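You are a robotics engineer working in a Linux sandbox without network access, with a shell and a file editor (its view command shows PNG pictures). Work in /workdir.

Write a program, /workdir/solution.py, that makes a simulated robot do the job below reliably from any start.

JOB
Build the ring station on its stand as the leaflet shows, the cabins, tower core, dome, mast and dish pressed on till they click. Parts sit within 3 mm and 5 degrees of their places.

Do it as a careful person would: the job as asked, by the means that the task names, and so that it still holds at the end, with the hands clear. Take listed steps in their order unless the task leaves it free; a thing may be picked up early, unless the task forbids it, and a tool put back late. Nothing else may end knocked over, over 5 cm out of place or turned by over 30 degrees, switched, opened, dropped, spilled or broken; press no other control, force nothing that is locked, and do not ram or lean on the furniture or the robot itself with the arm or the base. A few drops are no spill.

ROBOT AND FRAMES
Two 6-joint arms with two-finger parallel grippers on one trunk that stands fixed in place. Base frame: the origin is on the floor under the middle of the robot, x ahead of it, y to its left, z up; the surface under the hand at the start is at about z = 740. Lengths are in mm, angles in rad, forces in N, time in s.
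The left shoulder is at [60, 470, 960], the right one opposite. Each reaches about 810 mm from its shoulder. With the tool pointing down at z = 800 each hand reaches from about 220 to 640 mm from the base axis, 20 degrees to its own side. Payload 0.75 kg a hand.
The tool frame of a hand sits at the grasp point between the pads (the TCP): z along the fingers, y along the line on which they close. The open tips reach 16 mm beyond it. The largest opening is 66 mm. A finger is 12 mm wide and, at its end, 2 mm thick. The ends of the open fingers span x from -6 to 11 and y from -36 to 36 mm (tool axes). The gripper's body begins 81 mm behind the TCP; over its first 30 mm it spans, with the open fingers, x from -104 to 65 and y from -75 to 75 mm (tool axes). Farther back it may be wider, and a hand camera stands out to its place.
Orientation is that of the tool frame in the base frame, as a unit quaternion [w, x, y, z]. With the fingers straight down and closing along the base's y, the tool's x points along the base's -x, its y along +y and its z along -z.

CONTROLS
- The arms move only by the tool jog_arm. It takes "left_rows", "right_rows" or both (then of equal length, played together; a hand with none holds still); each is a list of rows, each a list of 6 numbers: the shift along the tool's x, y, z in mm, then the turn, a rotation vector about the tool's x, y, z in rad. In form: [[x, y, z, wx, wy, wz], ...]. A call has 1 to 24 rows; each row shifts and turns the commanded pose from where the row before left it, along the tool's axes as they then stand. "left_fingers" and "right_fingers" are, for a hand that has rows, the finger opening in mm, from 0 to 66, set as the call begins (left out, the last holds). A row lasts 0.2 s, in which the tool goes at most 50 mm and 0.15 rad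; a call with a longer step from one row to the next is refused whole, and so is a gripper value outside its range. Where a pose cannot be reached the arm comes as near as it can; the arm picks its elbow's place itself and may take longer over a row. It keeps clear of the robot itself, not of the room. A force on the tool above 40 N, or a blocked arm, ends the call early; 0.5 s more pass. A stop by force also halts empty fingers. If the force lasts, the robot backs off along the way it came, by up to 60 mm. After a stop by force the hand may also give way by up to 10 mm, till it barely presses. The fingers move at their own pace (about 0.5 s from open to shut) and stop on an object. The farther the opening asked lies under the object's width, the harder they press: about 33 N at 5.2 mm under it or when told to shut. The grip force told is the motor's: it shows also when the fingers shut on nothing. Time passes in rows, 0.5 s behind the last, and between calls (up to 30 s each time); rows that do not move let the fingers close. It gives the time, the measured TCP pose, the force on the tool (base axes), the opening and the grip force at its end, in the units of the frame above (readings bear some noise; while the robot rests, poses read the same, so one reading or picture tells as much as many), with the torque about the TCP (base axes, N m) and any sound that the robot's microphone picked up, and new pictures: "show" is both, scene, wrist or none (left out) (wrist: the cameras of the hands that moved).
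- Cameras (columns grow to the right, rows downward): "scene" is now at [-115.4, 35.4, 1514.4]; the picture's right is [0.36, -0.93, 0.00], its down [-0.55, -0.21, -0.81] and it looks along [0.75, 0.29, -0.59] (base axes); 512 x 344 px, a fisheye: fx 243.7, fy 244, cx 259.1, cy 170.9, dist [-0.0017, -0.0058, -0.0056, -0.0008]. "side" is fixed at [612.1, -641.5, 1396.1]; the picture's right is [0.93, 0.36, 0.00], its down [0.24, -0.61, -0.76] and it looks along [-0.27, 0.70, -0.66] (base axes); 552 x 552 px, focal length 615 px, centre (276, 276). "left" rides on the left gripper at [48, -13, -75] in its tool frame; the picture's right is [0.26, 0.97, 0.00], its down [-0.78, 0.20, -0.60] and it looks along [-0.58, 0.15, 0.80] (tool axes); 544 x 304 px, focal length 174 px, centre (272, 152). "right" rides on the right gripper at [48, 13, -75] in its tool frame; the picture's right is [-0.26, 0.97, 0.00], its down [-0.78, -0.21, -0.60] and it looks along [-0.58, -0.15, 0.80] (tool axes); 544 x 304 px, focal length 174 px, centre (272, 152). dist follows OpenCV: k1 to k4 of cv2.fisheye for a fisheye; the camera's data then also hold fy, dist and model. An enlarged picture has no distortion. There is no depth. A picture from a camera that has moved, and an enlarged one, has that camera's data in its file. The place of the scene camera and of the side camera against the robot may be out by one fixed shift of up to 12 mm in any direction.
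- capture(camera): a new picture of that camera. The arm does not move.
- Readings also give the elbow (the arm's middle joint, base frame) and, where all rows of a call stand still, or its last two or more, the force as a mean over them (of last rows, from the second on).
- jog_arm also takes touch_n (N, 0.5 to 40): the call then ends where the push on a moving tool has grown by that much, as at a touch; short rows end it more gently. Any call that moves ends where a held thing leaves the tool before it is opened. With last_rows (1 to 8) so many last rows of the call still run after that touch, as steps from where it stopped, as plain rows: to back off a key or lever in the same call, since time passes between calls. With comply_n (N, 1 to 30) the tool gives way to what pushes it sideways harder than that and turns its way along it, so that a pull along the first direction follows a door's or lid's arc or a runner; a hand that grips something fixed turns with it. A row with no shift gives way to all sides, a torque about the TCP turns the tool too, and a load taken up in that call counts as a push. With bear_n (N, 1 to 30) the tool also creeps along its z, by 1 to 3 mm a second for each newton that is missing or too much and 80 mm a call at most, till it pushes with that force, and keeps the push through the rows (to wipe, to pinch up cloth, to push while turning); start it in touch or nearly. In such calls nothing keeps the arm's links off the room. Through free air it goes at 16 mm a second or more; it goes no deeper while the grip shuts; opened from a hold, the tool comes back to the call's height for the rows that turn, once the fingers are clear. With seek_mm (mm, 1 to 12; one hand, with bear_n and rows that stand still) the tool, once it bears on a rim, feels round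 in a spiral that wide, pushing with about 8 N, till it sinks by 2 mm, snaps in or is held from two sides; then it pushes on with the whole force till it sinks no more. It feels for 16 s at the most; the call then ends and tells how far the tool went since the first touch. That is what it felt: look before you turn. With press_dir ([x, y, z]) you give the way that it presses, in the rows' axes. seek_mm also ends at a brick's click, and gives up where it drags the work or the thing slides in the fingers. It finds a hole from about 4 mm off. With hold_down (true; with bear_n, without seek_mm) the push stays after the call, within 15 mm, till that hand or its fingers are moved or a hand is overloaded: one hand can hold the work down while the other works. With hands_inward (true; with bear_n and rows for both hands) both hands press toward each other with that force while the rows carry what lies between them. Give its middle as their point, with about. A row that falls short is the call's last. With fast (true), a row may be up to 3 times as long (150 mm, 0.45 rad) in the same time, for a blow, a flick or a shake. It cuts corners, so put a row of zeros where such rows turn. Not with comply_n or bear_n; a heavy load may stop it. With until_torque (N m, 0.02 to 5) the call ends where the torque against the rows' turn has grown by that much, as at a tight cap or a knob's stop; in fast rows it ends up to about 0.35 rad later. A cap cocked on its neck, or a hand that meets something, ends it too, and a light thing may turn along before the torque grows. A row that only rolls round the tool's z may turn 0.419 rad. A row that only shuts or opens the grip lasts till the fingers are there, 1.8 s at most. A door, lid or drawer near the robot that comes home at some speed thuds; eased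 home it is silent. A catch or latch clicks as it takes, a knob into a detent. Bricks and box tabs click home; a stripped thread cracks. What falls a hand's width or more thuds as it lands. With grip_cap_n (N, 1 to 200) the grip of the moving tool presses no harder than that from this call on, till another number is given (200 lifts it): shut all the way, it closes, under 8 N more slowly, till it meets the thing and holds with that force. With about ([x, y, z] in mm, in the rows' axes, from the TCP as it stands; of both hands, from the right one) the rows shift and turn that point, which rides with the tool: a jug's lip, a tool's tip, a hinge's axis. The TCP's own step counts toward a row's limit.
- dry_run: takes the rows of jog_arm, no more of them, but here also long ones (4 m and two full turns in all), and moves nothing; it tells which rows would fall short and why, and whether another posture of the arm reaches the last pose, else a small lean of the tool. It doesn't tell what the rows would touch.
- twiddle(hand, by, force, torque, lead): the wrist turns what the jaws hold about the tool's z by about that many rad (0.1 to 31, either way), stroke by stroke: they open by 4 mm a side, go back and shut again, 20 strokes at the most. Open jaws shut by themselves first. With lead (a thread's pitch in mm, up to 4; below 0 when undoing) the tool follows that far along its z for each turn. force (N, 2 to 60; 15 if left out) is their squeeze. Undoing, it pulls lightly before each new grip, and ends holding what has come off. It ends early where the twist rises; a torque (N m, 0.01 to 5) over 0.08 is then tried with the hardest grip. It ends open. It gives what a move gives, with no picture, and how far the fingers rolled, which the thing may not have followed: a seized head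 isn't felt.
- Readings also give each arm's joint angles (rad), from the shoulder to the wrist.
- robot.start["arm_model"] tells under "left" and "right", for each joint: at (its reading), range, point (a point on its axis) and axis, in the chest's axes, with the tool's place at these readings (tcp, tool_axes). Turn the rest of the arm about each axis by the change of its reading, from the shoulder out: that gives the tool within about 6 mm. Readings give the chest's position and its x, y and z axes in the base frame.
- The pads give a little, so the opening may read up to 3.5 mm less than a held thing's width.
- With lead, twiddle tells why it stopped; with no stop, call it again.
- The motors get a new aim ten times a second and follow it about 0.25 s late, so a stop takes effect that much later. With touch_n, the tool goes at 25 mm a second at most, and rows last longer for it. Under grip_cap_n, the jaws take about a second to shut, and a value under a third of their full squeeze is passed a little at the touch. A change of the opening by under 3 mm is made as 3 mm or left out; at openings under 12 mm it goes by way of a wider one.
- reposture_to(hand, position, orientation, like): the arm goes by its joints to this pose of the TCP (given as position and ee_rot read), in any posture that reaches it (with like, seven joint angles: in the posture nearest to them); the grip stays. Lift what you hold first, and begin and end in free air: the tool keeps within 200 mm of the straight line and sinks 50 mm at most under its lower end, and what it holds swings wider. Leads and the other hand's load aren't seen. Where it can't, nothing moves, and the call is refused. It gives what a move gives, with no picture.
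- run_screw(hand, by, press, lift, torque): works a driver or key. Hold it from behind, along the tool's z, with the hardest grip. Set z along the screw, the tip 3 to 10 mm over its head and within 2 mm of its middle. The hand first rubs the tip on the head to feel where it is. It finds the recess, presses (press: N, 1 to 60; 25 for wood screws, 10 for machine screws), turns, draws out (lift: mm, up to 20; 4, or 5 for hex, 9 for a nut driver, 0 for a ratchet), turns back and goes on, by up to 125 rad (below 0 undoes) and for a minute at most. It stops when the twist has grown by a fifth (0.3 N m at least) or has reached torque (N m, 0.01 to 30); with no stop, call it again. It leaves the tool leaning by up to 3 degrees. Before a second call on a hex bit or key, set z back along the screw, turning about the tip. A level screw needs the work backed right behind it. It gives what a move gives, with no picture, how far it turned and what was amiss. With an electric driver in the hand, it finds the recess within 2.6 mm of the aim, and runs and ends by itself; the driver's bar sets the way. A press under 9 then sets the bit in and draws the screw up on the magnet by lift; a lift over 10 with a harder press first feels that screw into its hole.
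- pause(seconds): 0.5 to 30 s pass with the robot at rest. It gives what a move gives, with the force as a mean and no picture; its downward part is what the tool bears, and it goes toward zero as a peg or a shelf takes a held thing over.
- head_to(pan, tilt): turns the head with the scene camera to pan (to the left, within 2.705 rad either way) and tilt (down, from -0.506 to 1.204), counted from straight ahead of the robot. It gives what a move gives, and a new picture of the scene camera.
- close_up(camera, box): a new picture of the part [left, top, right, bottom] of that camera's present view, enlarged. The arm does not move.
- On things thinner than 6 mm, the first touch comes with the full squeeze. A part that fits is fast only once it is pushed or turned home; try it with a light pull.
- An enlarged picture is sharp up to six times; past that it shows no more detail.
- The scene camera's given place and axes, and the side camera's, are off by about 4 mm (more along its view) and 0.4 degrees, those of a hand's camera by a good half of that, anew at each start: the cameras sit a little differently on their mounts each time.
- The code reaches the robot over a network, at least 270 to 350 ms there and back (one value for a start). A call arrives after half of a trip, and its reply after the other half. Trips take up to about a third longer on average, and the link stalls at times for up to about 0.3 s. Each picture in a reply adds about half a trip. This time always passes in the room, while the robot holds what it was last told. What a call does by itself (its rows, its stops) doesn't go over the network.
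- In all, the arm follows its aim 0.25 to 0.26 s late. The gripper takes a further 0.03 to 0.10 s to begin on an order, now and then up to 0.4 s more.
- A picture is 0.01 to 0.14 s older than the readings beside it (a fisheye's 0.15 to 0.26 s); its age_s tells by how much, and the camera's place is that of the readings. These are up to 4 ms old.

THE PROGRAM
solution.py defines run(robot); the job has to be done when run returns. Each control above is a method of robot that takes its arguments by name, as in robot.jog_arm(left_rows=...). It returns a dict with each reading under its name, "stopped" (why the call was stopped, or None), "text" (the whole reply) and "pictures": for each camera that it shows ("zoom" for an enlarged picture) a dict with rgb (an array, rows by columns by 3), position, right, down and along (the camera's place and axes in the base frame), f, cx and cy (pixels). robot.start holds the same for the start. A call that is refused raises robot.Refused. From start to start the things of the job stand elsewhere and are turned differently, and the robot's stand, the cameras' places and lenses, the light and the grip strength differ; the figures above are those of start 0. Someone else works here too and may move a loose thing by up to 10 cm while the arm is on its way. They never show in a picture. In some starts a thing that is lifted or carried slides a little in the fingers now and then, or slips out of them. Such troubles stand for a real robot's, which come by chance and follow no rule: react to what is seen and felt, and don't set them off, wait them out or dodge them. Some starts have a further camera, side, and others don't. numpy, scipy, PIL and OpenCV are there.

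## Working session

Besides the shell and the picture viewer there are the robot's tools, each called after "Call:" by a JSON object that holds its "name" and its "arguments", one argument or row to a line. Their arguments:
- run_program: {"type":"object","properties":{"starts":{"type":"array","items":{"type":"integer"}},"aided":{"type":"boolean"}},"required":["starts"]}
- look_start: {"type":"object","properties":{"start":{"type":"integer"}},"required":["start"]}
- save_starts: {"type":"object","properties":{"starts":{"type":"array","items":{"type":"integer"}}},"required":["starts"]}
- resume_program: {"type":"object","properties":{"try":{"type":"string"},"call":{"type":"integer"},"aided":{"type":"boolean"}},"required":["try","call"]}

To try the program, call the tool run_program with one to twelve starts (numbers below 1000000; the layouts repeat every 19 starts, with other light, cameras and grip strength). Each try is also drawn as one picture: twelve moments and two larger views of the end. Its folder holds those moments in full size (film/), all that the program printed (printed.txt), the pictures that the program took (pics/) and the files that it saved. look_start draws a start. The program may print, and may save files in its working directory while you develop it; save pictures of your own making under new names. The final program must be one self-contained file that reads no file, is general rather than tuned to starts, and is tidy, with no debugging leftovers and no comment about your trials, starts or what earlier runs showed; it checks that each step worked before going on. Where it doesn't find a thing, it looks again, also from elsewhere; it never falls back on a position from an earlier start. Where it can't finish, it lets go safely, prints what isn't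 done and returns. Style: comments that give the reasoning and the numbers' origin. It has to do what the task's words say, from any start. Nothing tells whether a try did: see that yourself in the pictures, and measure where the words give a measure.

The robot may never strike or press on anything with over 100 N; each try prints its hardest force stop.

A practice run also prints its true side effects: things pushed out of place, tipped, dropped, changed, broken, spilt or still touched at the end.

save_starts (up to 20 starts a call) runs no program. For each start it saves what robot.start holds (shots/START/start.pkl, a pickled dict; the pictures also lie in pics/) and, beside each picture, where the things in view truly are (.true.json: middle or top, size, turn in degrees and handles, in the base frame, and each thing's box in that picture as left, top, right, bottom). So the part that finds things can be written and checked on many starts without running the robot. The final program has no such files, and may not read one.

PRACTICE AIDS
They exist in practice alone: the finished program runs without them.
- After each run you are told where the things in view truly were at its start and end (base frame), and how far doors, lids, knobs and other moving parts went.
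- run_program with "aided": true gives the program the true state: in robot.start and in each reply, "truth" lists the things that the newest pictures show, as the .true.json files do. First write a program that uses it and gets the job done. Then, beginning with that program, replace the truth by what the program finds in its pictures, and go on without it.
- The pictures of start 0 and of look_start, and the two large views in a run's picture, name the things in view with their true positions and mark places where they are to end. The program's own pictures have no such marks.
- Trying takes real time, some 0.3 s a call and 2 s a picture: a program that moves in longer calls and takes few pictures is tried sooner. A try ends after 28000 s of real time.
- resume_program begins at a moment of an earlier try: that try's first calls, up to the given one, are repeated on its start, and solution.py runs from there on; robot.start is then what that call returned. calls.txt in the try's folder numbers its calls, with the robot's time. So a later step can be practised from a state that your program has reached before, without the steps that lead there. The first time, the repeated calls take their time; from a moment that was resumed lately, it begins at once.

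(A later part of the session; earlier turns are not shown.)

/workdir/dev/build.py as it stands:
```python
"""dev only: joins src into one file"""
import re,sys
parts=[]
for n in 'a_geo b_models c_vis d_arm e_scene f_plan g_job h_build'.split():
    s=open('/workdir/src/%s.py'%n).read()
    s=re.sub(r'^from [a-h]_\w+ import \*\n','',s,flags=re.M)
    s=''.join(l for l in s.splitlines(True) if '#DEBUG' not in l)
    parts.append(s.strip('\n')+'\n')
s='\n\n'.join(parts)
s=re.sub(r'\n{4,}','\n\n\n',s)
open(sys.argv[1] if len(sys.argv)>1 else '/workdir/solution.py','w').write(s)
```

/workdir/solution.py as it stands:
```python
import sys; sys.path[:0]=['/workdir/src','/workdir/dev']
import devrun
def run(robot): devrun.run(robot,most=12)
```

```bash
cd /workdir; python3 dev/build.py /tmp/final.py; wc -l /tmp/final.py; awk 'length>130' /tmp/final.py | head; grep -n -i -E 'say\(|DEBUG|open\(|pickle|trial|earlier|practice|truth' /tmp/final.py; sed -n 1,380p /tmp/final.py
```

```text
2694 /tmp/final.py
            if free > 1 and min(norm((a.shoulder - thing.centre)[:2]) for a in self.arms) > 650:      # nearer, all parts are in reach
"""Builds the ring station on its stand, in the order of the leaflet's steps.

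The head camera finds the stand, the trays and the parts by fitting models of them to its picture. The
arms' readings are some mm and degrees off, so each arm is first calibrated on the stand. Then, part by
part, a planner picks a hand and a grasp that serve both for taking the part and for fitting it, if need
be by way of the table. The hand's camera finds the part, checks how it sits in the fingers and lines it
up with its pegs. It is lowered by feel, pressed until it clicks, and looked at again. After any trouble
the hands move clear, the table is surveyed anew, and the work goes on from what is found.
"""

from functools import lru_cache
from itertools import product

import cv2
import numpy as np
from scipy.optimize import least_squares
from scipy.spatial import cKDTree
from scipy.spatial.transform import Rotation

cv2.setNumThreads(1)

# ---------------------------------------------------------------------------------------------
# Poses (4 x 4 matrices, mm and rad)
# ---------------------------------------------------------------------------------------------

inv = np.linalg.inv
norm = np.linalg.norm
rad = np.radians
PI = np.pi
EYE = np.eye(3)
UP = np.array([0., 0., 1.])


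def turn(v):
    return cv2.Rodrigues(np.array(v, float))[0]


def turn_of(R):
    return Rotation.from_matrix(R[:3, :3]).as_rotvec()


def pose(R=EYE, p=(0, 0, 0)):
    T = np.eye(4)
    T[:3, :3], T[:3, 3] = R, p
    return T


def shift(x, y, z):
    return pose(EYE, (x, y, z))


def about_x(a):
    return pose(turn([a, 0, 0]))


def about_y(a):
    return pose(turn([0, a, 0]))


def about_z(a):
    return pose(turn([0, 0, a]))


def carry(T, P):
    return np.asarray(P, float) @ T[:3, :3].T + T[:3, 3]


def unit(v):
    return v / np.maximum(norm(v, axis=-1, keepdims=True), 1e-12)


def nudge(T, d):
    """T after the shift d[:3] and the turn d[3:] in its own frame."""
    return T @ pose(turn(d[3:]), d[:3])


def apart(A, B):
    """The shift and turn, in A's frame, that lead from A to B."""
    D = inv(A) @ B
    return np.r_[D[:3, 3], turn_of(D)]


def differ(A, B, mm, degrees):
    d = apart(A, B)
    return norm(d[:3]) > mm or norm(d[3:]) > rad(degrees)


def angle(a, b):
    return np.arctan2(norm(np.cross(a, b)), np.dot(a, b))


def ball(centre, radius):
    return centre + radius * np.r_[EYE, -EYE]


def doubt(T, mm, degrees, axes=EYE):
    """The covariance of a nudge of T, from standard deviations along and about the given axes."""
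    R = np.kron(np.eye(2), T[:3, :3].T @ axes)
    return R @ np.diag(np.r_[np.ones(3) * mm, np.ones(3) * rad(degrees)] ** 2) @ R.T


def doubt_from(T, source, mm, degrees):
    """The covariance of a nudge of T that comes from shifts of the pose source and turns about it."""
    X = inv(T) @ source
    A = np.kron(np.eye(2), X[:3, :3])
    A[:3, 3:] = np.cross(X[:3, 3], X[:3, :3].T).T
    return A @ doubt(pose(), mm, degrees) @ A.T


# ---------------------------------------------------------------------------------------------
# Solids
# ---------------------------------------------------------------------------------------------

class Shape:
    """A solid as its edges and its triangles.

    An edge is two points and the normals of the two faces that meet there. A sharp edge shows
    whenever one of these faces does, a smooth one only where it is part of the outline.
    paint numbers each edge's colour in TINTS; 0 stands for any colour."""

    def __init__(self, ends=(), normals=(), sharp=(), tris=(), paint=0):
        self.ends = np.array(ends, float).reshape(-1, 2, 3)
        self.normals = np.array(normals, float).reshape(-1, 2, 3)
        self.sharp = np.array(sharp, bool)
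        self.tris = np.array(tris, float).reshape(-1, 3, 3)
        self.paint = np.zeros(len(self.ends), int) + paint

    def __add__(self, o):
        return Shape(np.r_[self.ends, o.ends], np.r_[self.normals, o.normals], np.r_[self.sharp, o.sharp],
                     np.r_[self.tris, o.tris], np.r_[self.paint, o.paint])

    def at(self, T):
        return Shape(carry(T, self.ends), self.normals @ T[:3, :3].T, self.sharp, carry(T, self.tris), self.paint)

    def painted(self, paint):
        return Shape(self.ends, self.normals, self.sharp, self.tris, paint)

    def without(self, drop):
        """Less the edges whose middle points drop() picks: seams inside a flush joint."""
        keep = ~drop(self.ends.mean(1))
        return Shape(self.ends[keep], self.normals[keep], self.sharp[keep], self.tris, self.paint[keep])

    def skin(self, step):
        """Points all over the surface, about step apart."""
        out = []
        for a, b, c in self.tris:
            n = int(max(norm(b - a), norm(c - a), norm(c - b)) / step * 1.5) + 1
            i, j = np.nonzero(np.add.outer(np.arange(n + 1), np.arange(n + 1)) <= n)
            out.append(a + np.outer(i / n, b - a) + np.outer(j / n, c - a))
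        P = np.concatenate(out)
        return P[np.unique(np.round(P / step), axis=0, return_index=True)[1]]


def join(shapes):
    return sum(shapes, Shape())


def loft(rings, sharp_rings, cap=None):
    """The skin over closed polygons of equal count, anticlockwise and listed upward."""
    V = np.array(rings, float)
    W = np.roll(V, -1, 1)
    N = unit(np.cross(W[1:] - V[:-1], V[1:] - W[:-1]))
    n = V.shape[1]
    ends, normals, sharp = [], [], []
    around = [np.tile(-UP, (n, 1)), *N, np.tile(UP, (n, 1))]
    for i in range(len(V)):
        ends += zip(V[i], W[i])
        normals += zip(around[i], around[i + 1])
        sharp += [i in sharp_rings] * n
    for i in range(len(N)):
        if np.abs(N[i][:, 2]).min() < .999:
            before = np.roll(N[i], 1, 0)
            ends += zip(V[i], V[i + 1])
            normals += zip(before, N[i])
            sharp += list((before * N[i]).sum(1) < .8)
    sides = np.r_[np.stack([V[:-1], W[:-1], W[1:]], 2), np.stack([V[:-1], W[1:], V[1:]], 2)]
    cap = np.array(cap or [(0, k, k + 1) for k in range(1, n - 1)])
    return Shape(ends, normals, sharp, np.r_[sides.reshape(-1, 3, 3), V[0][cap[:, ::-1]], V[-1][cap]])


def circle(r, z, n=40):
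    a = np.arange(n) * 2 * PI / n
    r = r * 2 / (1 + np.cos(PI / n))        # the polygon straddles the true circle
    return np.c_[r * np.cos(a), r * np.sin(a), np.full(n, z)]


def rectangle(x0, x1, y0, y1, z):
    return [(x0, y0, z), (x1, y0, z), (x1, y1, z), (x0, y1, z)]


def lathe(profile, n=40, smooth=()):
    """A turned part from its (radius, height) outline; the rings in smooth are no creases."""
    return loft([circle(r, z, n) for r, z in profile], set(range(len(profile))) - set(smooth))


def prism(outline, z0, z1, cap=None):
    return loft([[(x, y, z) for x, y in outline] for z in (z0, z1)], {0, 1}, cap)


def block(x0, x1, y0, y1, z0, z1):
    return loft([rectangle(x0, x1, y0, y1, z) for z in (z0, z1)], {0, 1})


def mark(outline, normal=UP):
    """A closed line on a face: a window, a printed cell, the mouth of a hole."""
    P = np.array(outline, float)
    return Shape(list(zip(P, np.roll(P, -1, 0))), [(normal, normal)] * len(P), [True] * len(P))


def wall_mark(x0, x1, z0, z1, y):
    return mark([(x0, y, z0), (x1, y, z0), (x1, y, z1), (x0, y, z1)], (0, np.sign(y), 0))


# ---------------------------------------------------------------------------------------------
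# The things of the job, and the fingers
# ---------------------------------------------------------------------------------------------

# A colour as log(red / blue) and log(green / sqrt(red blue)), which shade leaves alone, and how far
# each may stray with the light and the camera's cast.
GREY, WHITE, ORANGE, BLUE, RED, YELLOW, NAVY, SLATE = range(1, 9)
TINTS = {GREY: (-.1, 0, .27, .12), WHITE: (0, 0, .25, .12), ORANGE: (1.55, .1, .7, .22), BLUE: (-1.35, 0, .6, .25),
         RED: (1.2, -.5, .8, .3), YELLOW: (1.5, .52, .75, .22), NAVY: (-.6, -.17, .6, .14), SLATE: (-.42, .04, .25, .12)}

# The things' sizes (mm) are measured from enlarged pictures of them.


def stand_shape():
    """A round foot, a hub with its centre peg, four arms with two pegs each, and the two panel slots."""
    top, under, half, hub = 48, 40.45, 8, 22
    root, neck = np.sqrt(hub ** 2 - half ** 2), 68.15
    arm = prism([(root, -half), (neck, -half), (neck, half), (root, half)], under, top)
    arm = arm.without(lambda m: (m[:, 0] > neck - .01) | (m[:, 0] < root + .01) & (np.abs(m[:, 1]) < half - .01))
    pad = prism([(neck, -22.75), (90.3, -22.75), (90.3, 22.75), (neck, 22.75), (neck, half), (neck, -half)], 40.5, top)
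    pad = pad.without(lambda m: (m[:, 0] < neck + .01) & (np.abs(m[:, 1]) < half - .01))
    peg = lathe([(2.45, top), (2.45, 65.8), (1.25, 67)], 16)
    arm = arm + pad + peg.at(shift(80, 12, 0)) + peg.at(shift(80, -12, 0))
    slot = block(34.1, 61.85, -5.85, 5.85, top, 60) + mark(rectangle(37.3, 58.7, -2.6, 2.6, 60))
    return (join(arm.at(about_z(k * PI / 2)) for k in range(4)) + slot + slot.at(about_z(PI))
            + lathe([(hub, under), (hub, top)], 64).without(lambda m: np.abs(m[:, :2]).min(1) < half)
            + lathe([(4.93, top), (4.93, 60.8), (3.73, 62)], 24) + lathe([(60, 0), (60, 9)], 64))


def segment_shape():
    """A quarter of the ring, with a hole at either end and four windows. Its origin is on the 80 mm circle."""
    n, top = 20, 9.5
    a = np.linspace(-.7575, .7575, n + 1)
    rim = np.c_[np.cos(a), np.sin(a)]
    cap = [t for k in range(n) for t in ((k, k + 1, 2 * n - k), (k, 2 * n - k, 2 * n + 1 - k))]
    shape = prism(np.r_[89.1 * rim, 72.2 * rim[::-1]], 0, top, cap)
    for y in (48.08, -48.08):
        shape += mark(circle(2.7, top, 20) + (65.2, y, 0)) + mark(circle(2.7, 0, 20) + (65.2, y, 0), -UP)
    shape += join(mark(rectangle(77.4, 84.2, -5.4, 5.4, top)).at(about_z(k * 16.7 / 80)) for k in (-1.5, -.5, .5, 1.5))
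    return shape.at(shift(-80, 0, 0))


def cabin_shape():
    """A brick with three windows a side and eight studs."""
    windows = join(wall_mark(x - 3, x + 3, 8.3, 13.2, y) for x in (-12, 0, 12) for y in (9.95, -9.95))
    stud = lathe([(2.4, 17.55), (2.4, 19.2)], 12)
    return (block(-20.75, 20.75, -9.85, 9.85, 0, 17.55) + windows
            + join(stud.at(shift(x, y, 0)) for x in (-12, -4, 4, 12) for y in (-4, 4)))


def core_shape():
    grooves = [p for z in (10.5, 33.5) for p in ((14, z - 2.5), (13, z - 1.5), (13, z + 1.5), (14, z + 2.5))]
    return lathe([(14, 0), *grooves, (14, 44), (4.93, 44), (4.93, 61.8), (3.73, 63)], 32) + mark(circle(6.2, 0), -UP)


def dome_shape():
    cap = [(17 * np.cos(a), 10 + 14 * np.sin(a)) for a in np.linspace(0, 1.38, 9)]
    return lathe([(17, 0), *cap], 36, range(1, 10)) + mark(circle(3.2, 23.5, 20)) + mark(circle(6.2, 0), -UP)


def panel_shape():
    """A plate with eight cells on a white ground on either face, and its tab."""
    plate = block(-16, 16, -1.5, 1.5, 20, 76)
    for y in (1.6, -1.6):
        plate += wall_mark(-15.2, 15.2, 20.9, 75.3, y)
        plate += join(wall_mark(x - 6.6, x + 6.6, z - 6.1, z + 6.1, y)
                      for x in (-7.175, 7.175) for z in (27.66, 41.32, 54.98, 68.64))
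    return plate.painted(NAVY) + block(-10, 10, -1.5, 1.5, 0, 20).painted(GREY)


def tray_shape(x, y):
    """A floor 5 mm thick, x and y to either side of its middle, inside a low rim."""
    wall, top = 2.7, 8.8
    outer = block(-x, x, -y, y, 0, top)
    body = join([block(-x, x, -y, y, 0, 5), block(-x, wall - x, -y, y, 0, top), block(x - wall, x, -y, y, 0, top),
                 block(-x, x, -y, wall - y, 0, top), block(-x, x, y - wall, y, 0, top)])
    inner = join(mark(rectangle(wall - x, x - wall, wall - y, y - wall, z)) for z in (5.05, top))
    return Shape(outer.ends, outer.normals, outer.sharp, body.tris) + inner


def tower_tray_shape():
    """The tray with its pegs for the deck, the dome and the dish, the mast's socket and the panels' holders."""
    pegs = join(lathe([(r, 5), (r, top)], 16).at(shift(x, y, 0))
                for x, y, r, top in ((26, 50.5, 4.7, 14.5), (-69, 56, 4.7, 13.5), (-69, -57, 2.3, 11)))
    holders = join(block(89.5, 104.5, y - 15.6, y + 15.6, 5, 17.5) for y in (45, -45))
    return tray_shape(130, 99.5) + pegs + block(-92, -76, -8, 8, 5, 17) + holders


def leaflet_shape():
    """A board that leans back by 30 degrees; two of its printed frames tell its front."""
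    frames = [mark([(-.1, y0, 8.3), (-.1, y1, 8.3), (-.1, y1, 96), (-.1, y0, 96)], (-1, 0, 0))
              for y0, y1 in ((-203.7, -52.5), (100.3, 203.7))]
    return (block(0, 4, -212, 212, 0, 310) + join(frames)).at(about_y(.524))


SHAPES = {
    'stand': stand_shape().painted(GREY),
    'ring_tray': tray_shape(140, 119.5).painted(SLATE),
    'tower_tray': tower_tray_shape().painted(SLATE),
    'leaflet': leaflet_shape(),
    'segment': segment_shape().painted(WHITE),
    'cabin': cabin_shape().painted(ORANGE),
    'core': core_shape().painted(GREY),
    'deck': (lathe([(24, 0), (25, 1), (25, 8), (22, 10)], 48, (1, 3))
             + mark(circle(6.2, 10)) + mark(circle(6.2, 0), -UP)).painted(BLUE),
    'dome': dome_shape().painted(WHITE),
    'mast': lathe([(1.5, 0), (2.4, .9), (2.4, 9), (7, 9), (7, 11), (4.8, 13), (4.8, 31), (3.8, 35),
                   (2.4, 35), (2.4, 41.1), (1.5, 42)], 24, (6,)).painted(RED),
    'dish': lathe([(7, 0), (7, 7), (18, 14), (18, 18), (16.7, 18), (2, 11), (1.3, 11), (1.3, 17)], 36, (5, 6)).painted(YELLOW),
    'panel': panel_shape()}
# The head camera resolves about a millimetre, so studs and grooves only blur its matches.
SKETCHES = dict(SHAPES,
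                ring_tray=SHAPES['ring_tray'].without(lambda m: (np.abs(m[:, :2]) < (139, 119)).all(1)),
                tower_tray=SHAPES['tower_tray'].without(lambda m: (np.abs(np.abs(m[:, :2]) - (127.3, 96.8)) < .01).any(1)),
                cabin=SHAPES['cabin'].without(lambda m: (m[:, 2] > 17) & (np.abs(m[:, :2]) < (18, 8)).all(1)),
                core=(lathe([(14, 0), (14, 44), (4.9, 44), (4.9, 63)], 32) + mark(circle(6.2, 0), -UP)).painted(GREY),
                mast=lathe([(2.4, 0), (2.4, 9), (7, 9), (4.8, 13), (4.8, 34), (2.4, 35), (2.4, 42)], 16, range(7)).painted(RED))


def fingers(opening):
    """The two fingers in the tool's frame; only their tapering ends have edges to be fitted."""
    out = Shape()
    for side in (1, -1):
        def section(x0, x1, y0, y1, z):
            return rectangle(x0, x1, *sorted((side * (y0 + opening / 2), side * (y1 + opening / 2))), z)
        knee = section(-19.5, 19.3, 4.9, 24.2, -37)
        end = loft([knee, section(-1.1, 8.4, 0, 2.4, 15.6)], ()).without(lambda m: m[:, 2] < -36)
        end.sharp[:] = False
        root = loft([section(-19, 19, 8, 28, -81), section(-19, 25, 8, 29, -58), section(-17, 22.5, 8, 29, -48), knee], ())
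        out = out + end + Shape(tris=root.tris)
    return out


# ---------------------------------------------------------------------------------------------
# Fitting a known solid to pictures by its edges
# ---------------------------------------------------------------------------------------------


class View:
    """An undistorted picture, its lens, and where its camera stood."""

    def __init__(self, data):
        self.rgb = data['rgb']
        self.h, self.w = self.rgb.shape[:2]
        self.f, self.c = float(data['f']), np.array([data['cx'], data['cy']], float) - .5
        R = Rotation.from_matrix(np.c_[data['right'], data['down'], data['along']]).as_matrix()
        self.camera = pose(R, data['position'])
        self.cover = np.zeros((0, 3, 3))       # triangles (camera frame) that may hide what is fitted
        self.kept = {}

    def variant(self, camera=None, cover=()):
        """The same picture, with its camera given in another frame or with more things in the way."""
        v = object.__new__(View)
        v.__dict__.update(self.__dict__)
        v.camera = self.camera if camera is None else camera
        v.cover = np.concatenate([self.cover] + [carry(inv(v.camera) @ T, shape.tris) for shape, T in cover])
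        return v

    def with_picture(self, rgb, f, c):
        v = self.variant()
        v.rgb, (v.h, v.w), v.f, v.c, v.kept = rgb, rgb.shape[:2], f, c, {}
        return v

    def shrunk(self, k):
        return self.with_picture(cv2.resize(self.rgb, None, fx=k, fy=k, interpolation=cv2.INTER_AREA),
                                 self.f * k, (self.c + .5) * k - .5)
```

```bash
cd /workdir; sed -n 380,690p /tmp/final.py
```

```text
    def around(self, point, radius):
        """The piece of the picture that shows everything within radius mm of a point."""
        r = radius * self.f / norm(point - self.camera[:3, 3]) + 12
        u = self.project(point)
        lo = np.clip(u - r, 0, (self.w - 24, self.h - 24)).astype(int)
        hi = np.maximum(u + r, lo + 24).astype(int)
        return self.with_picture(self.rgb[lo[1]:hi[1], lo[0]:hi[0]], self.f, self.c - lo)

    def pixel(self, C):
        return C[..., :2] / np.maximum(C[..., 2:], 1.) * self.f + self.c

    def project(self, P):
        return self.pixel(carry(inv(self.camera), P))

    def on_level(self, uv, z):
        """The points at height z that these pixels show."""
        uv = np.asarray(uv, float)
        ray = np.concatenate([(uv - self.c) / self.f, np.ones_like(uv[..., :1])], -1) @ self.camera[:3, :3].T
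        return self.camera[:3, 3] + ray * (z - self.camera[2, 3]) / ray[..., 2:]

    def mask(self, tris):
        """The pixels that these triangles (camera frame) cover."""
        mask = np.zeros((self.h, self.w), np.uint8)
        for corners in self.pixel(tris[tris[:, :, 2].min(1) > 1]):
            cv2.fillConvexPoly(mask, np.round(corners * 8).astype(np.int32), 1, shift=3)
        return mask

    def silhouette(self, shape, T):
        return self.mask(carry(inv(self.camera) @ T, shape.tris))

    def shows(self, points):
        """The share of these points that is in the picture and not covered."""
        C = carry(inv(self.camera), points)
        u = self.pixel(C)
        inside = (u > 0).all(1) & (u < (self.w, self.h)).all(1) & (C[:, 2] > 5)
        inside[inside] = self.rgb[u[inside, 1].astype(int), u[inside, 0].astype(int)].any(1)       # a mosaic's gaps are black
        return (~hidden(C[inside], self.cover)).sum() / len(C)

    def once(self, key, make):
        if key not in self.kept:
            self.kept[key] = make()

    def slopes(self, blur):
        def make():
            I = cv2.GaussianBlur(self.rgb.astype(np.float32), (0, 0), blur)
            level = cv2.blur(I, (int(20 * blur),) * 2) + 40      # contrast counts alike in light and shade
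            return [cv2.Sobel(I, cv2.CV_32F, a, 1 - a, scale=1 / 8) / level for a in (1, 0)]
        return self.once(('slopes', blur), make)

    def chroma(self):
        def make():
            L = np.log(cv2.GaussianBlur(self.rgb.astype(np.float32), (0, 0), 1) + 8)
            return L[..., 0] - L[..., 2], L[..., 1] - (L[..., 0] + L[..., 2]) / 2
        return self.once('chroma', make)

    def likeness(self, paint):
        """For each pixel, from 0 to 1, how well it has that colour."""
        def make():
            (a, b), (a0, b0, da, db) = self.chroma(), TINTS[paint]
            return 1 / (1 + (((a - a0) / da) ** 2 + ((b - b0) / db) ** 2) ** 2)
        return self.once(('likeness', paint), make)

    def brightness(self):
        """For each pixel, how many times as bright it is as the ground some 50 pixels round it."""
        def make():
            grey = self.rgb.mean(2).astype(np.uint8)
            ground = cv2.resize(cv2.medianBlur(grey[::4, ::4].copy(), 25), (self.w, self.h))
            return cv2.blur(grey, (3, 3)) / (ground + np.float32(1))
        return self.once('brightness', make)

    def edge_map(self, paint, way):
        """At a quarter of the size: how much there is an edge with that colour behind it.

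        way counts the edge's outward normal in sixteenths of a turn; from 16 on, either side will do."""
        def plain():
            gx, gy = self.slopes(1.5)
            g = norm(gx * c + gy * s, axis=2) - 1.5 * norm(gy * c - gx * s, axis=2)
            return np.maximum(g, 0) / (np.maximum(g, 0) + .02)

        def make():
            g = self.once(('plain', way % 8), plain)
            if paint:
                like = self.likeness(paint)
                g = g * (.25 + .75 * np.max([np.roll(like, (round(d * s), round(d * c)), (0, 1))
                                             for d in ((3,) if way < 16 else (3, -3))], 0))
            g = cv2.dilate(g.astype(np.float32), np.ones((6, 6)))
            return cv2.resize(g, (self.w // 4, self.h // 4), interpolation=cv2.INTER_AREA)
        c, s = np.float32([np.cos(way * PI / 8), np.sin(way * PI / 8)])
        return self.once(('map', paint, way), make)


def hidden(P, tris):
    """Which of the points (camera frame) lie behind one of the triangles."""
    out = np.zeros(len(P), bool)
    N = np.cross(tris[:, 1] - tris[:, 0], tris[:, 2] - tris[:, 0])
    D = (N * tris[:, 0]).sum(1)
    keep = (D < -1e-9) & (tris[:, :, 2].min(1) > 1)
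    tris, N, D = tris[keep], N[keep], D[keep]
    uv = (P[:, :2] / P[:, 2:]).astype(np.float32)
    tv = (tris[:, :, :2] / tris[:, :, 2:]).astype(np.float32)
    lo, hi = tv.min(1), tv.max(1)
    i, j = np.nonzero((uv[:, :1] >= lo[:, 0]) & (uv[:, :1] <= hi[:, 0]) &
                      (uv[:, 1:] >= lo[:, 1]) & (uv[:, 1:] <= hi[:, 1]))
    a = tv[j] - uv[i, None]
    b = np.roll(a, -1, 1)
    inside = (a[..., 0] * b[..., 1] - a[..., 1] * b[..., 0] <= 0).all(1)
    i, j = i[inside], j[inside]
    out[i[((N[j] * P[i]).sum(1) - D[j]) / norm(N[j], axis=1) < -.1]] = True
    return out


class Contour:
    """Points along the edges that a view should show of a shape at T."""

    def __init__(self, shape, T, view, most=500):
        self.view, self.T = view, inv(view.camera) @ T
        R = self.T[:3, :3]
        E = carry(self.T, shape.ends)
        front = (shape.normals @ R.T * E.mean(1)[:, None]).sum(2) < 0
        outline = front[:, 0] != front[:, 1]
        uv = view.pixel(E)
        use = np.nonzero((outline | shape.sharp & front.any(1)) & (E[:, :, 2].min(1) > 5) &
                         (uv.max(1) > 0).all(1) & (uv.min(1) < (view.w, view.h)).all(1))[0]
        run = np.r_[0, np.cumsum(np.minimum(norm(uv[use, 1] - uv[use, 0], axis=1), 2000))]
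        s = np.arange(1, run[-1], max(2.5, run[-1] / most))
        k = np.searchsorted(run, s, 'right') - 1
        e, t = use[k], (s - run[k]) / (run[k + 1] - run[k])
        D = shape.ends[e, 1] - shape.ends[e, 0]
        P = shape.ends[e, 0] + t[:, None] * D
        C = carry(self.T, P)
        u = view.pixel(C)
        ok = (u > 3).all(1) & (u < (view.w - 4, view.h - 4)).all(1)
        ok[ok] = ~hidden(C[ok], np.r_[carry(self.T, shape.tris), view.cover])
        self.share = ok.mean() if len(ok) else 0.
        e, D, self.P, self.C, self.u = e[ok], D[ok], P[ok], C[ok], u[ok]
        self.edge, self.part = e, t[ok]
        self.outline, self.paint = outline[e], shape.paint[e]
        d = unit(view.pixel(self.C + .01 * unit(D) @ R.T) - self.u)
        n = np.c_[-d[:, 1], d[:, 0]]
        outward = view.pixel(self.C + .01 * shape.normals[e].sum(1) @ R.T) - self.u
        self.n = n * np.where((outward * n).sum(1, keepdims=True) < 0, -1, 1)

    def pull(self):
        """How the points move along their normals (pixels) with a nudge of the shape."""
        z = self.C[:, 2:]
        g = np.c_[self.n, -(self.n * self.C[:, :2]).sum(1, keepdims=True) / z] * self.view.f / z @ self.T[:3, :3]
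        return np.c_[g, np.cross(self.P, g)]

    def steps(self, reach, blur):
        """The colour steps that lie on the normals: the offsets searched, and each step's place and strength."""
        step = blur / 2
        t = np.arange(-np.ceil(reach / step) - 1, np.ceil(reach / step) + 2) * step
        line = self.u[:, None] + t[:, None] * self.n[:, None]
        along = np.c_[self.n[:, 1], -self.n[:, 0]][:, None]
        X, Y = (sum(sample(g, line + s * blur * along) for s in (-1.5, 0, 1.5)) / 3 for g in self.view.slopes(blur))
        nx, ny = self.n.T[:, :, None, None]
        g, skew = norm(X * nx + Y * ny, axis=2), norm(X * ny - Y * nx, axis=2)
        a, b, c = g[:, :-2], g[:, 1:-1], g[:, 2:]
        peak = (b > a) & (b >= c)
        place = t[1:-1] + step * .5 * (a - c) / np.minimum(a - 2 * b + c, -1e-9) * peak
        strength = np.maximum(b - 2 * skew[:, 1:-1], 0) * blur * peak
        strength = strength / (strength + .02) * (strength > .005)
        # Glare can take a part's colour away, so the wrong colour inside only weakens an outline.
        for paint in set(self.paint) - {0}:
            i = (self.paint == paint) & self.outline
            if i.any():
                inside = line[i, 1:-1] - (1 + 1.5 * blur) * self.n[i, None]
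                strength[i] *= .4 + .6 * sample(self.view.likeness(paint), inside)
        return t[1:-1], place, strength


def sample(image, uv):
    return cv2.remap(image, uv.astype(np.float32), None, cv2.INTER_LINEAR)


def sweep(shape, T, view, reach):
    """Slides the shape's picture by up to reach pixels; gives the best match's score and pose."""
    c = Contour(shape, T, view, 300)
    if len(c.u) < 10:
        return 0., T
    r = int(reach / 4) + 1
    ways = np.round(np.arctan2(c.n[:, 1], c.n[:, 0]) / (PI / 8)).astype(int) % 16
    ways = np.where(c.outline, ways, 16 + ways % 8)
    maps = {key: np.pad(view.edge_map(*key), r + 1) for key in set(zip(c.paint, ways))}
    S = np.zeros((2 * r + 1, 2 * r + 1), np.float32)
    for (x, y), paint, way in zip((c.u // 4).astype(int) + 1, c.paint, ways):
        S += maps[paint, way][y:y + 2 * r + 1, x:x + 2 * r + 1]
    y, x = np.unravel_index(S.argmax(), S.shape)
    middle = c.C.mean(0)
    move = np.array([x - r, y - r, 0]) * 4 / view.f * middle[2]
    return S.max() / (len(c.u) + 10), shift(*view.camera[:3, :3] @ move) @ T


class Fit:
    """The pose of a shape that best explains some views, beginning at start and drawn toward prior.

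    T is the pose and cov its covariance; match is the share of the expected edges that were found,
    and rim that share for the outline alone."""

    # Search length (pixels), blur, number of starts, and the widths within which edges count.
    ROUNDS = [(20, 2., 24, (7, 5, 3.5, 2.5)), (12, 1.4, 24, (3.5, 2.5, 1.7)), (7, 1., 16, (2, 1.4, 1)), (4, 1., 1, (1, .8))]

    def __init__(self, shape, views, prior, cov, start=None, first=0):
        self.T, self.cov = prior if start is None else start, cov
        self.match = self.rim = self.count = self.score = 0
        dice = np.random.default_rng(0)
        for reach, blur, starts, widths in self.ROUNDS[first:]:
            seen = [c for c in (Contour(shape, self.T, v) for v in views) if len(c.u) >= 8]
            if not seen:
                self.match = self.rim = 0
                return
            J = np.concatenate([c.pull() for c in seen])
            found = [c.steps(reach, blur) for c in seen]
            t, place, strength = found[0][0], *(np.concatenate([f[k] for f in found]) for k in (1, 2))
            # Neighbouring points err alike, so a view counts as 40 points, each good to
            # 0.3 pixel in the picture and 0.12 mm in the model.
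            worth = np.concatenate([np.full(len(c.u), min(1, 40 / len(c.u))) for c in seen])
            noise = .3 ** 2 + np.concatenate([.12 * c.view.f / c.C[:, 2] for c in seen]) ** 2
            JJ = (J[:, :, None] * J[:, None]).reshape(-1, 36)
            W, home, rows = inv(cov), apart(self.T, prior), np.arange(len(J))
            X = dice.multivariate_normal(np.zeros(6), inv(W + JJ.mean(0).reshape(6, 6) * 40 / reach ** 2), starts)
            X[0] = 0
            for w in widths:
                bell = np.exp(-.5 * (np.subtract.outer(t, t) / w) ** 2)
                L = strength ** 2 @ bell
                target = (strength ** 2 * place) @ bell / (L + 1e-12)
                for _ in range(5):
                    k = np.clip(np.round((X @ J.T - t[0]) / (t[1] - t[0])).astype(int), 0, len(t) - 1)
                    like = L[rows, k]
                    weight = like / (like + .05) * worth / (noise + w * w / 9)
                    H = (weight @ JJ).reshape(-1, 6, 6) + W
                    X = np.linalg.solve(H, ((weight * target[rows, k]) @ J + W @ home)[..., None])[..., 0]
            score = 4 * np.log1p(like / .05) @ worth - .5 * np.einsum('ki,ij,kj->k', X - home, W, X - home)
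            best = score.argmax()
            self.T, self.cov, self.score = nudge(self.T, X[best]), inv(H[best]), score[best]
            near = np.abs(place - (J @ X[best])[:, None]) < .7 + np.sqrt(noise)[:, None]
            hit, outline = np.minimum((strength * near).max(1) * 2.5, 1), np.concatenate([c.outline for c in seen])
            self.match, self.rim, self.count = hit.mean(), hit[outline].sum() / (outline.sum() + 1), len(J)


def locate(shape, view, T, cov, mm, turns=(0,)):
    """The best fit within about mm of T, trying it turned about the vertical by each of turns."""
    middle = carry(T, shape.ends.mean((0, 1)))
    reach = min(mm * view.f / norm(middle - view.camera[:3, 3]), 300)
    tries = [sweep(shape, shift(*middle) @ about_z(a) @ shift(*-middle) @ T, view, reach) for a in turns]
    fits = []
    for _, found in sorted(tries, key=lambda t: -t[0])[:3]:
        # The sweep keeps the distance; sliding along the line of sight restores the height instead.
        there = carry(found @ inv(T), middle)
        found = shift(*np.clip(view.on_level(view.project(there), middle[2]) - there, -mm, mm)) @ found
        fits.append(Fit(shape, [view], found, cov))
    return max(fits, key=lambda f: f.score)


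def mosaic(views, f):
    """One large view, of focal length f, from enlarged pictures that one camera took without moving."""
    corners = np.array([(np.array(p) - v.c) / v.f * f for v in views for p in ((0, 0), (v.w - 1, v.h - 1))])
    c = -corners.min(0)
    size = tuple((corners.max(0) + c).astype(int))
    total, weight = 0, 1e-6
    for v in views:
        k = f / v.f
        A = np.c_[np.eye(2) * k, c - k * v.c]
        # Each picture has its own exposure; a wide blend keeps the seams from looking like edges.
        rim = np.minimum.outer(*(np.minimum(np.arange(n), np.arange(n)[::-1]) for n in (v.h, v.w))).astype(np.float32)
        w = cv2.warpAffine(rim, A, size)[..., None] ** 2
        rgb = cv2.GaussianBlur(v.rgb, (0, 0), .4 / k) if k < .7 else v.rgb
        total, weight = total + w * cv2.warpAffine(rgb, A, size, flags=cv2.INTER_CUBIC), weight + w
    return views[0].with_picture((total / weight).astype(np.uint8), f, c)


# ---------------------------------------------------------------------------------------------
# The arms
# ---------------------------------------------------------------------------------------------

# Link lengths and joint ranges as robot.start["arm_model"] gives them. The upper arm is cranked.
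UPPER, CRANK, FORE, HAND = np.hypot(300, 60), np.arctan2(60, 300), 300., 199.7
LOW = np.array([-3.05, -1.81, .2, -3.05, .1, -3.05])       # the wrist's pitch stays off its dead point at 0
HIGH = np.array([3.05, 1.22, 3.1, 3.05, 2.19, 3.05])
STRETCH = 594.      # farthest from the shoulder that the wrist is sent; the arm is straight at 606
DOWN = pose(np.diag([-1., 1., -1.]))
TIP = np.array([3.65, 0., 15.6])       # the middle of the fingers' ends in the tool's frame
# The plate that carries both arms ends at this x and z, and the shoulder on it has this radius and top.
# Balls (tool frame, radius) that cover the hand keep off both.
PLATE, TURRET = (210., 900.), (55., 1020.)
HULL = np.array([(0, 45, -96, 48), (0, -45, -96, 48), (-80, 0, -110, 42), (50, 0, -86, 36),
                 (0, 0, -160, 55), (0, 0, -210, 55)], float)
# Each joint's stiffness (N m / rad), from the force that is read when the command lies beyond a hard stop,
# and the scatter (rad) with which it lands when it is sent somewhere.
STIFFNESS = np.array([70., 270., 250., 90., 125., 12.])
LANDING = np.array([.8, 1.2, 1.5, 1.4, 1.7, 2.]) * 1e-3
JOINT_SETS = [[j for j in range(6) if k >> j & 1] for k in range(1, 64)]


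def spin(a, i, j):
    """Rotation matrices for an array of angles, turning axis i toward axis j."""
    R = np.tile(EYE, np.shape(a) + (1, 1))
    R[..., i, i] = R[..., j, j] = np.cos(a)
    R[..., j, i] = np.sin(a)
    R[..., i, j] = -np.sin(a)
    return R


class Trouble(Exception):
    """A step didn't go as planned; the caller looks again and tries anew."""


class Arm:
    """One arm with its hand and camera.
```

```bash
cd /workdir; sed -n 690,945p /tmp/final.py
```

```text
    """One arm with its hand and camera.

    The motors' readings are off by a fixed angle in each joint, which calibration finds. Poses
    here are true ones; q and aim are the joint angles as read and as last commanded."""

    def __init__(self, robot, name):
        self.robot, self.name = robot, name
        self.side = 1 if name == 'right' else -1
        self.shoulder = np.array([60., -470. * self.side, 960.])
        self.offset, self.reach, self.extra_lag = np.zeros(6), np.zeros(3), np.zeros((2, 6))
        self.clicks = self.pops = 0
        self.note(robot.start)
        self.aim = self.q
        self.lens = View(robot.start['pictures'][name])
        self.eye_read = inv(self.forward(self.q)) @ self.lens.camera
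        self.eye = self.eye_read
        self.parked, self.calibrated, self.held = False, False, None

    def forward(self, q):
        s = self.side
        A = spin(s * q[0], 0, 1)
        F = A @ spin(q[1] + q[2], 2, 0)
        R = F @ spin(s * q[3], 0, 1) @ spin(q[4], 2, 0) @ spin(s * q[5], 0, 1)
        return pose(R, self.shoulder + UPPER * (A @ spin(q[1] + CRANK, 2, 0))[:, 2] + FORE * F[:, 2] + HAND * R[:, 2])

    def inverse(self, T):
        """The joint angles, elbow up, for a pose or an array of poses; stretched out where too far."""
        s = self.side
        w = T[..., :3, 3] - HAND * T[..., :3, 2] - self.shoulder
        d = norm(w, axis=-1)
        yaw = np.arctan2(w[..., 1], w[..., 0])
        bend = np.arccos(np.clip((d * d - UPPER ** 2 - FORE ** 2) / (2 * UPPER * FORE), -1, 1))
        lean = np.arccos(w[..., 2] / d) - np.arctan2(FORE * np.sin(bend), UPPER + FORE * np.cos(bend))
        M = spin(-lean - bend, 2, 0) @ spin(-yaw, 0, 1) @ T[..., :3, :3]
        return np.stack([s * yaw, lean - CRANK, bend + CRANK, s * np.arctan2(M[..., 1, 2], M[..., 0, 2]),
                         np.arccos(np.clip(M[..., 2, 2], -1, 1)), s * np.arctan2(M[..., 2, 1], -M[..., 2, 0])], -1)

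    def tool(self, q=None):
        return self.forward((self.q if q is None else q) + self.offset) @ shift(*self.reach)

    def joints_for(self, T):
        return self.inverse(T @ shift(*-self.reach)) - self.offset

    def body_gap(self, T, q):
        """The room that the hand and the forearm leave to the robot's own plate and to the shoulder."""
        def gap(a, b, radius):
            return np.hypot(np.maximum(a, 0), np.maximum(b, 0)) - radius
        x, y, z = (T[..., k, :3] @ HULL[:, :3].T + T[..., k, 3:] for k in range(3))
        pitch, back = q[..., 1:2] + q[..., 2:3], np.array([70., 140.])
        forearm = x[..., -1:] - back * np.sin(pitch) * np.cos(q[..., :1]), z[..., -1:] - back * np.cos(pitch)
        gaps = (gap(x - PLATE[0], z - PLATE[1], HULL[:, 3]), gap(forearm[0] - PLATE[0], forearm[1] - PLATE[1], 40),
                gap(np.hypot(x - self.shoulder[0], y - self.shoulder[1]) - TURRET[0], z - TURRET[1], HULL[:, 3]))
        return np.concatenate(gaps, -1).min(-1)

    def strain(self, T):
        """How awkward poses are for this arm: 0 when easy, infinite when out of reach."""
        q = self.joints_for(T)
        bend = q[..., 2] - CRANK - .015
        d = np.sqrt(UPPER ** 2 + FORE ** 2 + 2 * UPPER * FORE * np.cos(np.maximum(bend, 0)))
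        room = (np.minimum(q - LOW, HIGH - q) * (1, 1.8, 1, 1, 1, 1)).min(-1)       # the shoulder needs the least spare
        room = np.minimum(room, self.body_gap(T, q) / 120)
        cost = (np.maximum(d - 555, 0) / 25) ** 2 + (np.maximum(.35 - room, 0) / .15) ** 2 + .3 * q[..., 3] ** 2
        return np.where((d < STRETCH) & (room > .08) & (np.abs(q[..., 3]) < 2), cost, np.inf)

    def within_reach(self, T):
        """T, or where that would overstretch the arm, T leaning toward the shoulder and at last drawn there."""
        for _ in range(15):
            w = T[:3, 3] - HAND * T[:3, 2] - self.shoulder
            if norm(w) < STRETCH:
                return T
            T = pose(turn(.02 * np.cross(T[:3, 2], unit(w))) @ T[:3, :3], T[:3, 3])
        w = T[:3, 3] - HAND * T[:3, 2] - self.shoulder
        return shift(*-unit(w) * max(0, norm(w) - STRETCH)) @ T

    def jacobian(self, point):
        """How a point of the tool moves and how the tool turns (base axes) with each joint."""
        T = self.tool()
        return np.array([np.r_[carry(U, point) - carry(T, point), turn_of(U @ inv(T))]
                         for U in (self.tool(self.q + d) for d in np.eye(6) * 1e-4)]).T * 1e4

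    def miss(self, T, point):
        """What the point (tool frame) and the tool's orientation lack of T, in base axes."""
        now = self.tool()
        return np.r_[carry(T, point) - carry(now, point), turn_of(T @ inv(now))]

    def note(self, reply):
        """Takes in a reply's readings. The joints are told to 1 mrad; the position sharpens them."""
        q = np.array(reply[self.name + '_joint angles'])[[0, 1, 3, 4, 5, 6]]
        p = self.forward(q)[:3, 3]
        J = np.array([self.forward(q + d)[:3, 3] - p for d in np.eye(6) * 1e-4]).T * 1e4
        self.q = q + J.T @ np.linalg.solve(J @ J.T + 1e4 * EYE, reply[self.name + '_position'] - p)
        self.opening = reply[self.name + '_opening']
        self.force = np.array(reply[self.name + '_wrist_force'])
        self.reply = reply
        self.listen(reply)

    def listen(self, reply):
        for line in reply['text'].split('\n'):
            if line.startswith('heard'):
                self.clicks += line.count('snap') + line.count('click')
                self.pops += line.count('pop')

    def check(self):
        if self.reply['stopped']:
            self.aim = self.q       # a stop sets the command to the measured pose
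            raise Trouble(self.reply['stopped'])

    def jog(self, rows, opening=None):
        args = {self.name + '_rows': [[float(x) for x in row] for row in rows]}
        if opening is not None:
            args[self.name + '_fingers'] = float(np.clip(opening, 0, 66))
        self.note(self.robot.jog_arm(show='none', **args))
        self.check()

    def command(self, aim):
        """An absolute move. Unlike a jog it leaves no drift in the command, so the fine work is done by it."""
        T = self.forward(aim)
        x, y, z, w = Rotation.from_matrix(T[:3, :3]).as_quat().tolist()
        try:
            self.note(self.robot.reposture_to(hand=self.name, position=T[:3, 3].tolist(), orientation=[w, x, y, z],
                                              like=np.insert(aim, 2, 0).tolist()))
        except self.robot.Refused as refusal:
            raise Trouble(f'a move was refused ({refusal})')
        self.aim = aim
        self.check()

    def grip(self, opening):
        self.jog([[0] * 6] * 2, opening)

    def lag(self, q):
        """Friction and weight leave each joint off its command: by the first row when it last moved
        down its scale, by the second when up. Measured in free air; the shoulder's grows with reach."""
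        r = UPPER * np.sin(q[1] + CRANK) + FORE * np.sin(q[1] + q[2])
        return np.array([[2.6, .074 * r, 11, 1.7, 5.5, 2.5], [-2.6, .027 * (r - 285), 1, -1.7, -.5, -3]]) * 1e-3 + self.extra_lag

    def lead(self, q, aim, goal):
        """The command that takes the joints from q, held by aim, to goal.

        A joint that is to stay is commanded well inside its friction, where the scatter can't move it."""
        most, least = self.lag(goal)
        inside = np.minimum(2 * LANDING, (most - least) / 2)
        stay = np.clip(aim, q - most + inside, q - least - inside)
        return np.where(np.abs(goal - q) > 2e-5, goal - np.where(goal > q, least, most), stay)

    def follow(self, stops, pace=40., opening=None):
        """Runs through the joint angles in stops at pace mm a row, easing in and out."""
        aims, q = [self.aim], self.q
        for stop in stops:
            aims += [self.lead(q, aims[-1], q + (stop - q) * .1)]
            aims += [self.lead(q + (stop - q) * .1, aims[-1], stop)]
            q = stop
        fine = np.concatenate([np.linspace(a, b, 10, endpoint=False) for a, b in zip(aims, aims[1:])] + [aims[-1:]])
        poses = [self.forward(q) for q in fine]
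        steps = np.array([apart(A, B) for A, B in zip(poses, poses[1:])])
        run = np.r_[0, np.cumsum(np.maximum(norm(steps[:, :3], axis=1) / pace, norm(steps[:, 3:], axis=1) / .13))]
        n = int(run[-1] + 1)
        shares = np.minimum(np.minimum(np.arange(1, n + 3), np.arange(n + 2, 0, -1)), 2.5) if n > 3 else np.ones(n)
        at = np.r_[0, np.cumsum(shares)] / shares.sum() * run[-1]
        path = np.array([np.interp(at, run, column) for column in fine.T]).T
        rows = [apart(self.forward(a), self.forward(b)) for a, b in zip(path, path[1:])]
        for first in range(0, len(rows), 24):
            self.jog(rows[first:first + 24], opening)
        self.aim = path[-1]
        if norm(self.tool()[:3, 3] - self.tool(stops[-1])[:3, 3]) > 30:
            self.aim = self.q
            raise Trouble(f'the {self.name} arm fell short')

    def line(self, T, pace=15., opening=None):
        """A straight move."""
        A = self.tool()
        d = apart(A, T)
        n = int(norm(d[:3]) / 15) + 1
        self.follow([self.joints_for(nudge(A, d * (k + 1) / n)) for k in range(n)], pace, opening)

    def rise(self, mm, pace=15.):
        self.line(self.within_reach(shift(0, 0, mm) @ self.tool()), pace)

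    def step(self, T, point, within, free=True):
        """One correction toward T by the readings; within scales the six parts of the miss.

        Every joint that moves lands a little off, so it uses the set of joints that promises the least
        remaining error. In free air, where they land also improves the model of their lag."""
        e, J = self.miss(T, point) / within, self.jacobian(point) / np.array(within)[:, None]
        least, move = e @ e, None
        for chosen in JOINT_SETS:
            dq = np.zeros(6)
            dq[chosen] = np.linalg.solve(J[:, chosen].T @ J[:, chosen] + np.eye(len(chosen)) * 300, J[:, chosen].T @ e)
            left = ((J @ dq - e) ** 2).sum() + ((J * LANDING * (dq != 0)) ** 2).sum() / 2
            if left < least:
                least, move = left, dq
        if move is None:
            return False
        before = self.q
        self.command(self.lead(self.q, self.aim, self.q + move))
        for j in np.nonzero((self.q - before) * np.sign(move) > LANDING / 2)[0] if free else ():
            way = int(move[j] > 0)
            self.extra_lag[way, j] += .25 * np.clip((self.q - self.aim - self.lag(self.q)[way])[j], -.006, .006)
        return True

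    def settle(self, T, point, within, tries=4):
        for _ in range(tries):
            if norm(self.miss(T, point) / within) < 1 or not self.step(T, point, within):
                return

    def bear(self, T, point, force):
        """Presses that point of the tool, held up at T, on what is under it with a force (N, base axes).

        A command that merely lay deeper would also shove sideways, by about 0.7 of the push, since the joints
        give unequally. So each joint is commanded on by just its own torque over its stiffness."""
        q, J = self.joints_for(T), self.jacobian(point)
        lag, sinking = self.lag(q), np.linalg.solve(J, (0, 0, -1, 0, 0, 0))
        trail = lag.mean(0) + np.clip(sinking / 5e-4, -1, 1) * (lag[1] - lag[0]) / 2
        self.command(q - trail + J[:3].T @ force / 1000 / STIFFNESS)

    def picture(self, box):
        """That part of the hand camera's view, enlarged."""
        reply = self.robot.close_up(camera=self.name, box=[float(x) for x in box])
        self.listen(reply)
        view = View(reply['pictures']['zoom'])
        view.q = self.inverse(view.camera @ inv(self.eye_read))
        view.tool = self.tool(view.q)
        return view.variant(view.tool @ self.eye, [(fingers(self.opening), view.tool)])

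    def look(self, points, border=1.25):
        """An enlarged picture that takes in these points."""
        size = np.array([self.lens.w, self.lens.h], float)
        uv = np.clip(self.lens.pixel(carry(inv(self.tool() @ self.eye), points)), 0, size)
        half = size / 2 * np.clip((np.ptp(uv, axis=0) * border / size).max(), 1 / 6, 1)
        middle = np.clip((uv.min(0) + uv.max(0)) / 2, half, size - half)
        return self.picture(np.r_[middle - half, middle + half])

    def find_eye(self):
        """The camera sits some mm off its nominal place, which calibration has taken for a shift of the whole hand.
        The open fingertips in its picture tell the two apart; if they aren't clear there, it all goes to the camera."""
        tips = [TIP + (0, y, z) for y in (-42, 42) for z in (0, -20)]
        view, T = self.look(carry(self.tool(), tips), 1.4).variant(self.eye), shift(*UP - self.reach)
        view.cover = view.cover[:0]
        fit = Fit(fingers(self.opening), [view], T, doubt(T, 1.2, .02))
        if fit.match > .6 and not differ(T, fit.T, 3.5, 1):
            T = fit.T
        self.eye, self.reach = inv(T) @ self.eye, self.reach + T[:3, 3]


# ---------------------------------------------------------------------------------------------
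# What is on the table, as the head camera finds it
# ---------------------------------------------------------------------------------------------

TABLE = 740.
TRAY_FLOOR = 5.
NEAR_TILES = [(x, y) for x in (350, 640) for y in (270, -60, -390)]
ALL_TILES = NEAR_TILES + [(x, y) for x in (350, 640) for y in (590, -710)] + [(870, 400), (870, -450)]
# Dome and core have one colour and plain outlines, but the dome shows about 1.35 times as bright as the tray, and
# the core 0.9 times. These are how well a dark and a bright pixel suit each.
TONES = {'dome': (0, 1), 'core': (1, 0)}
```

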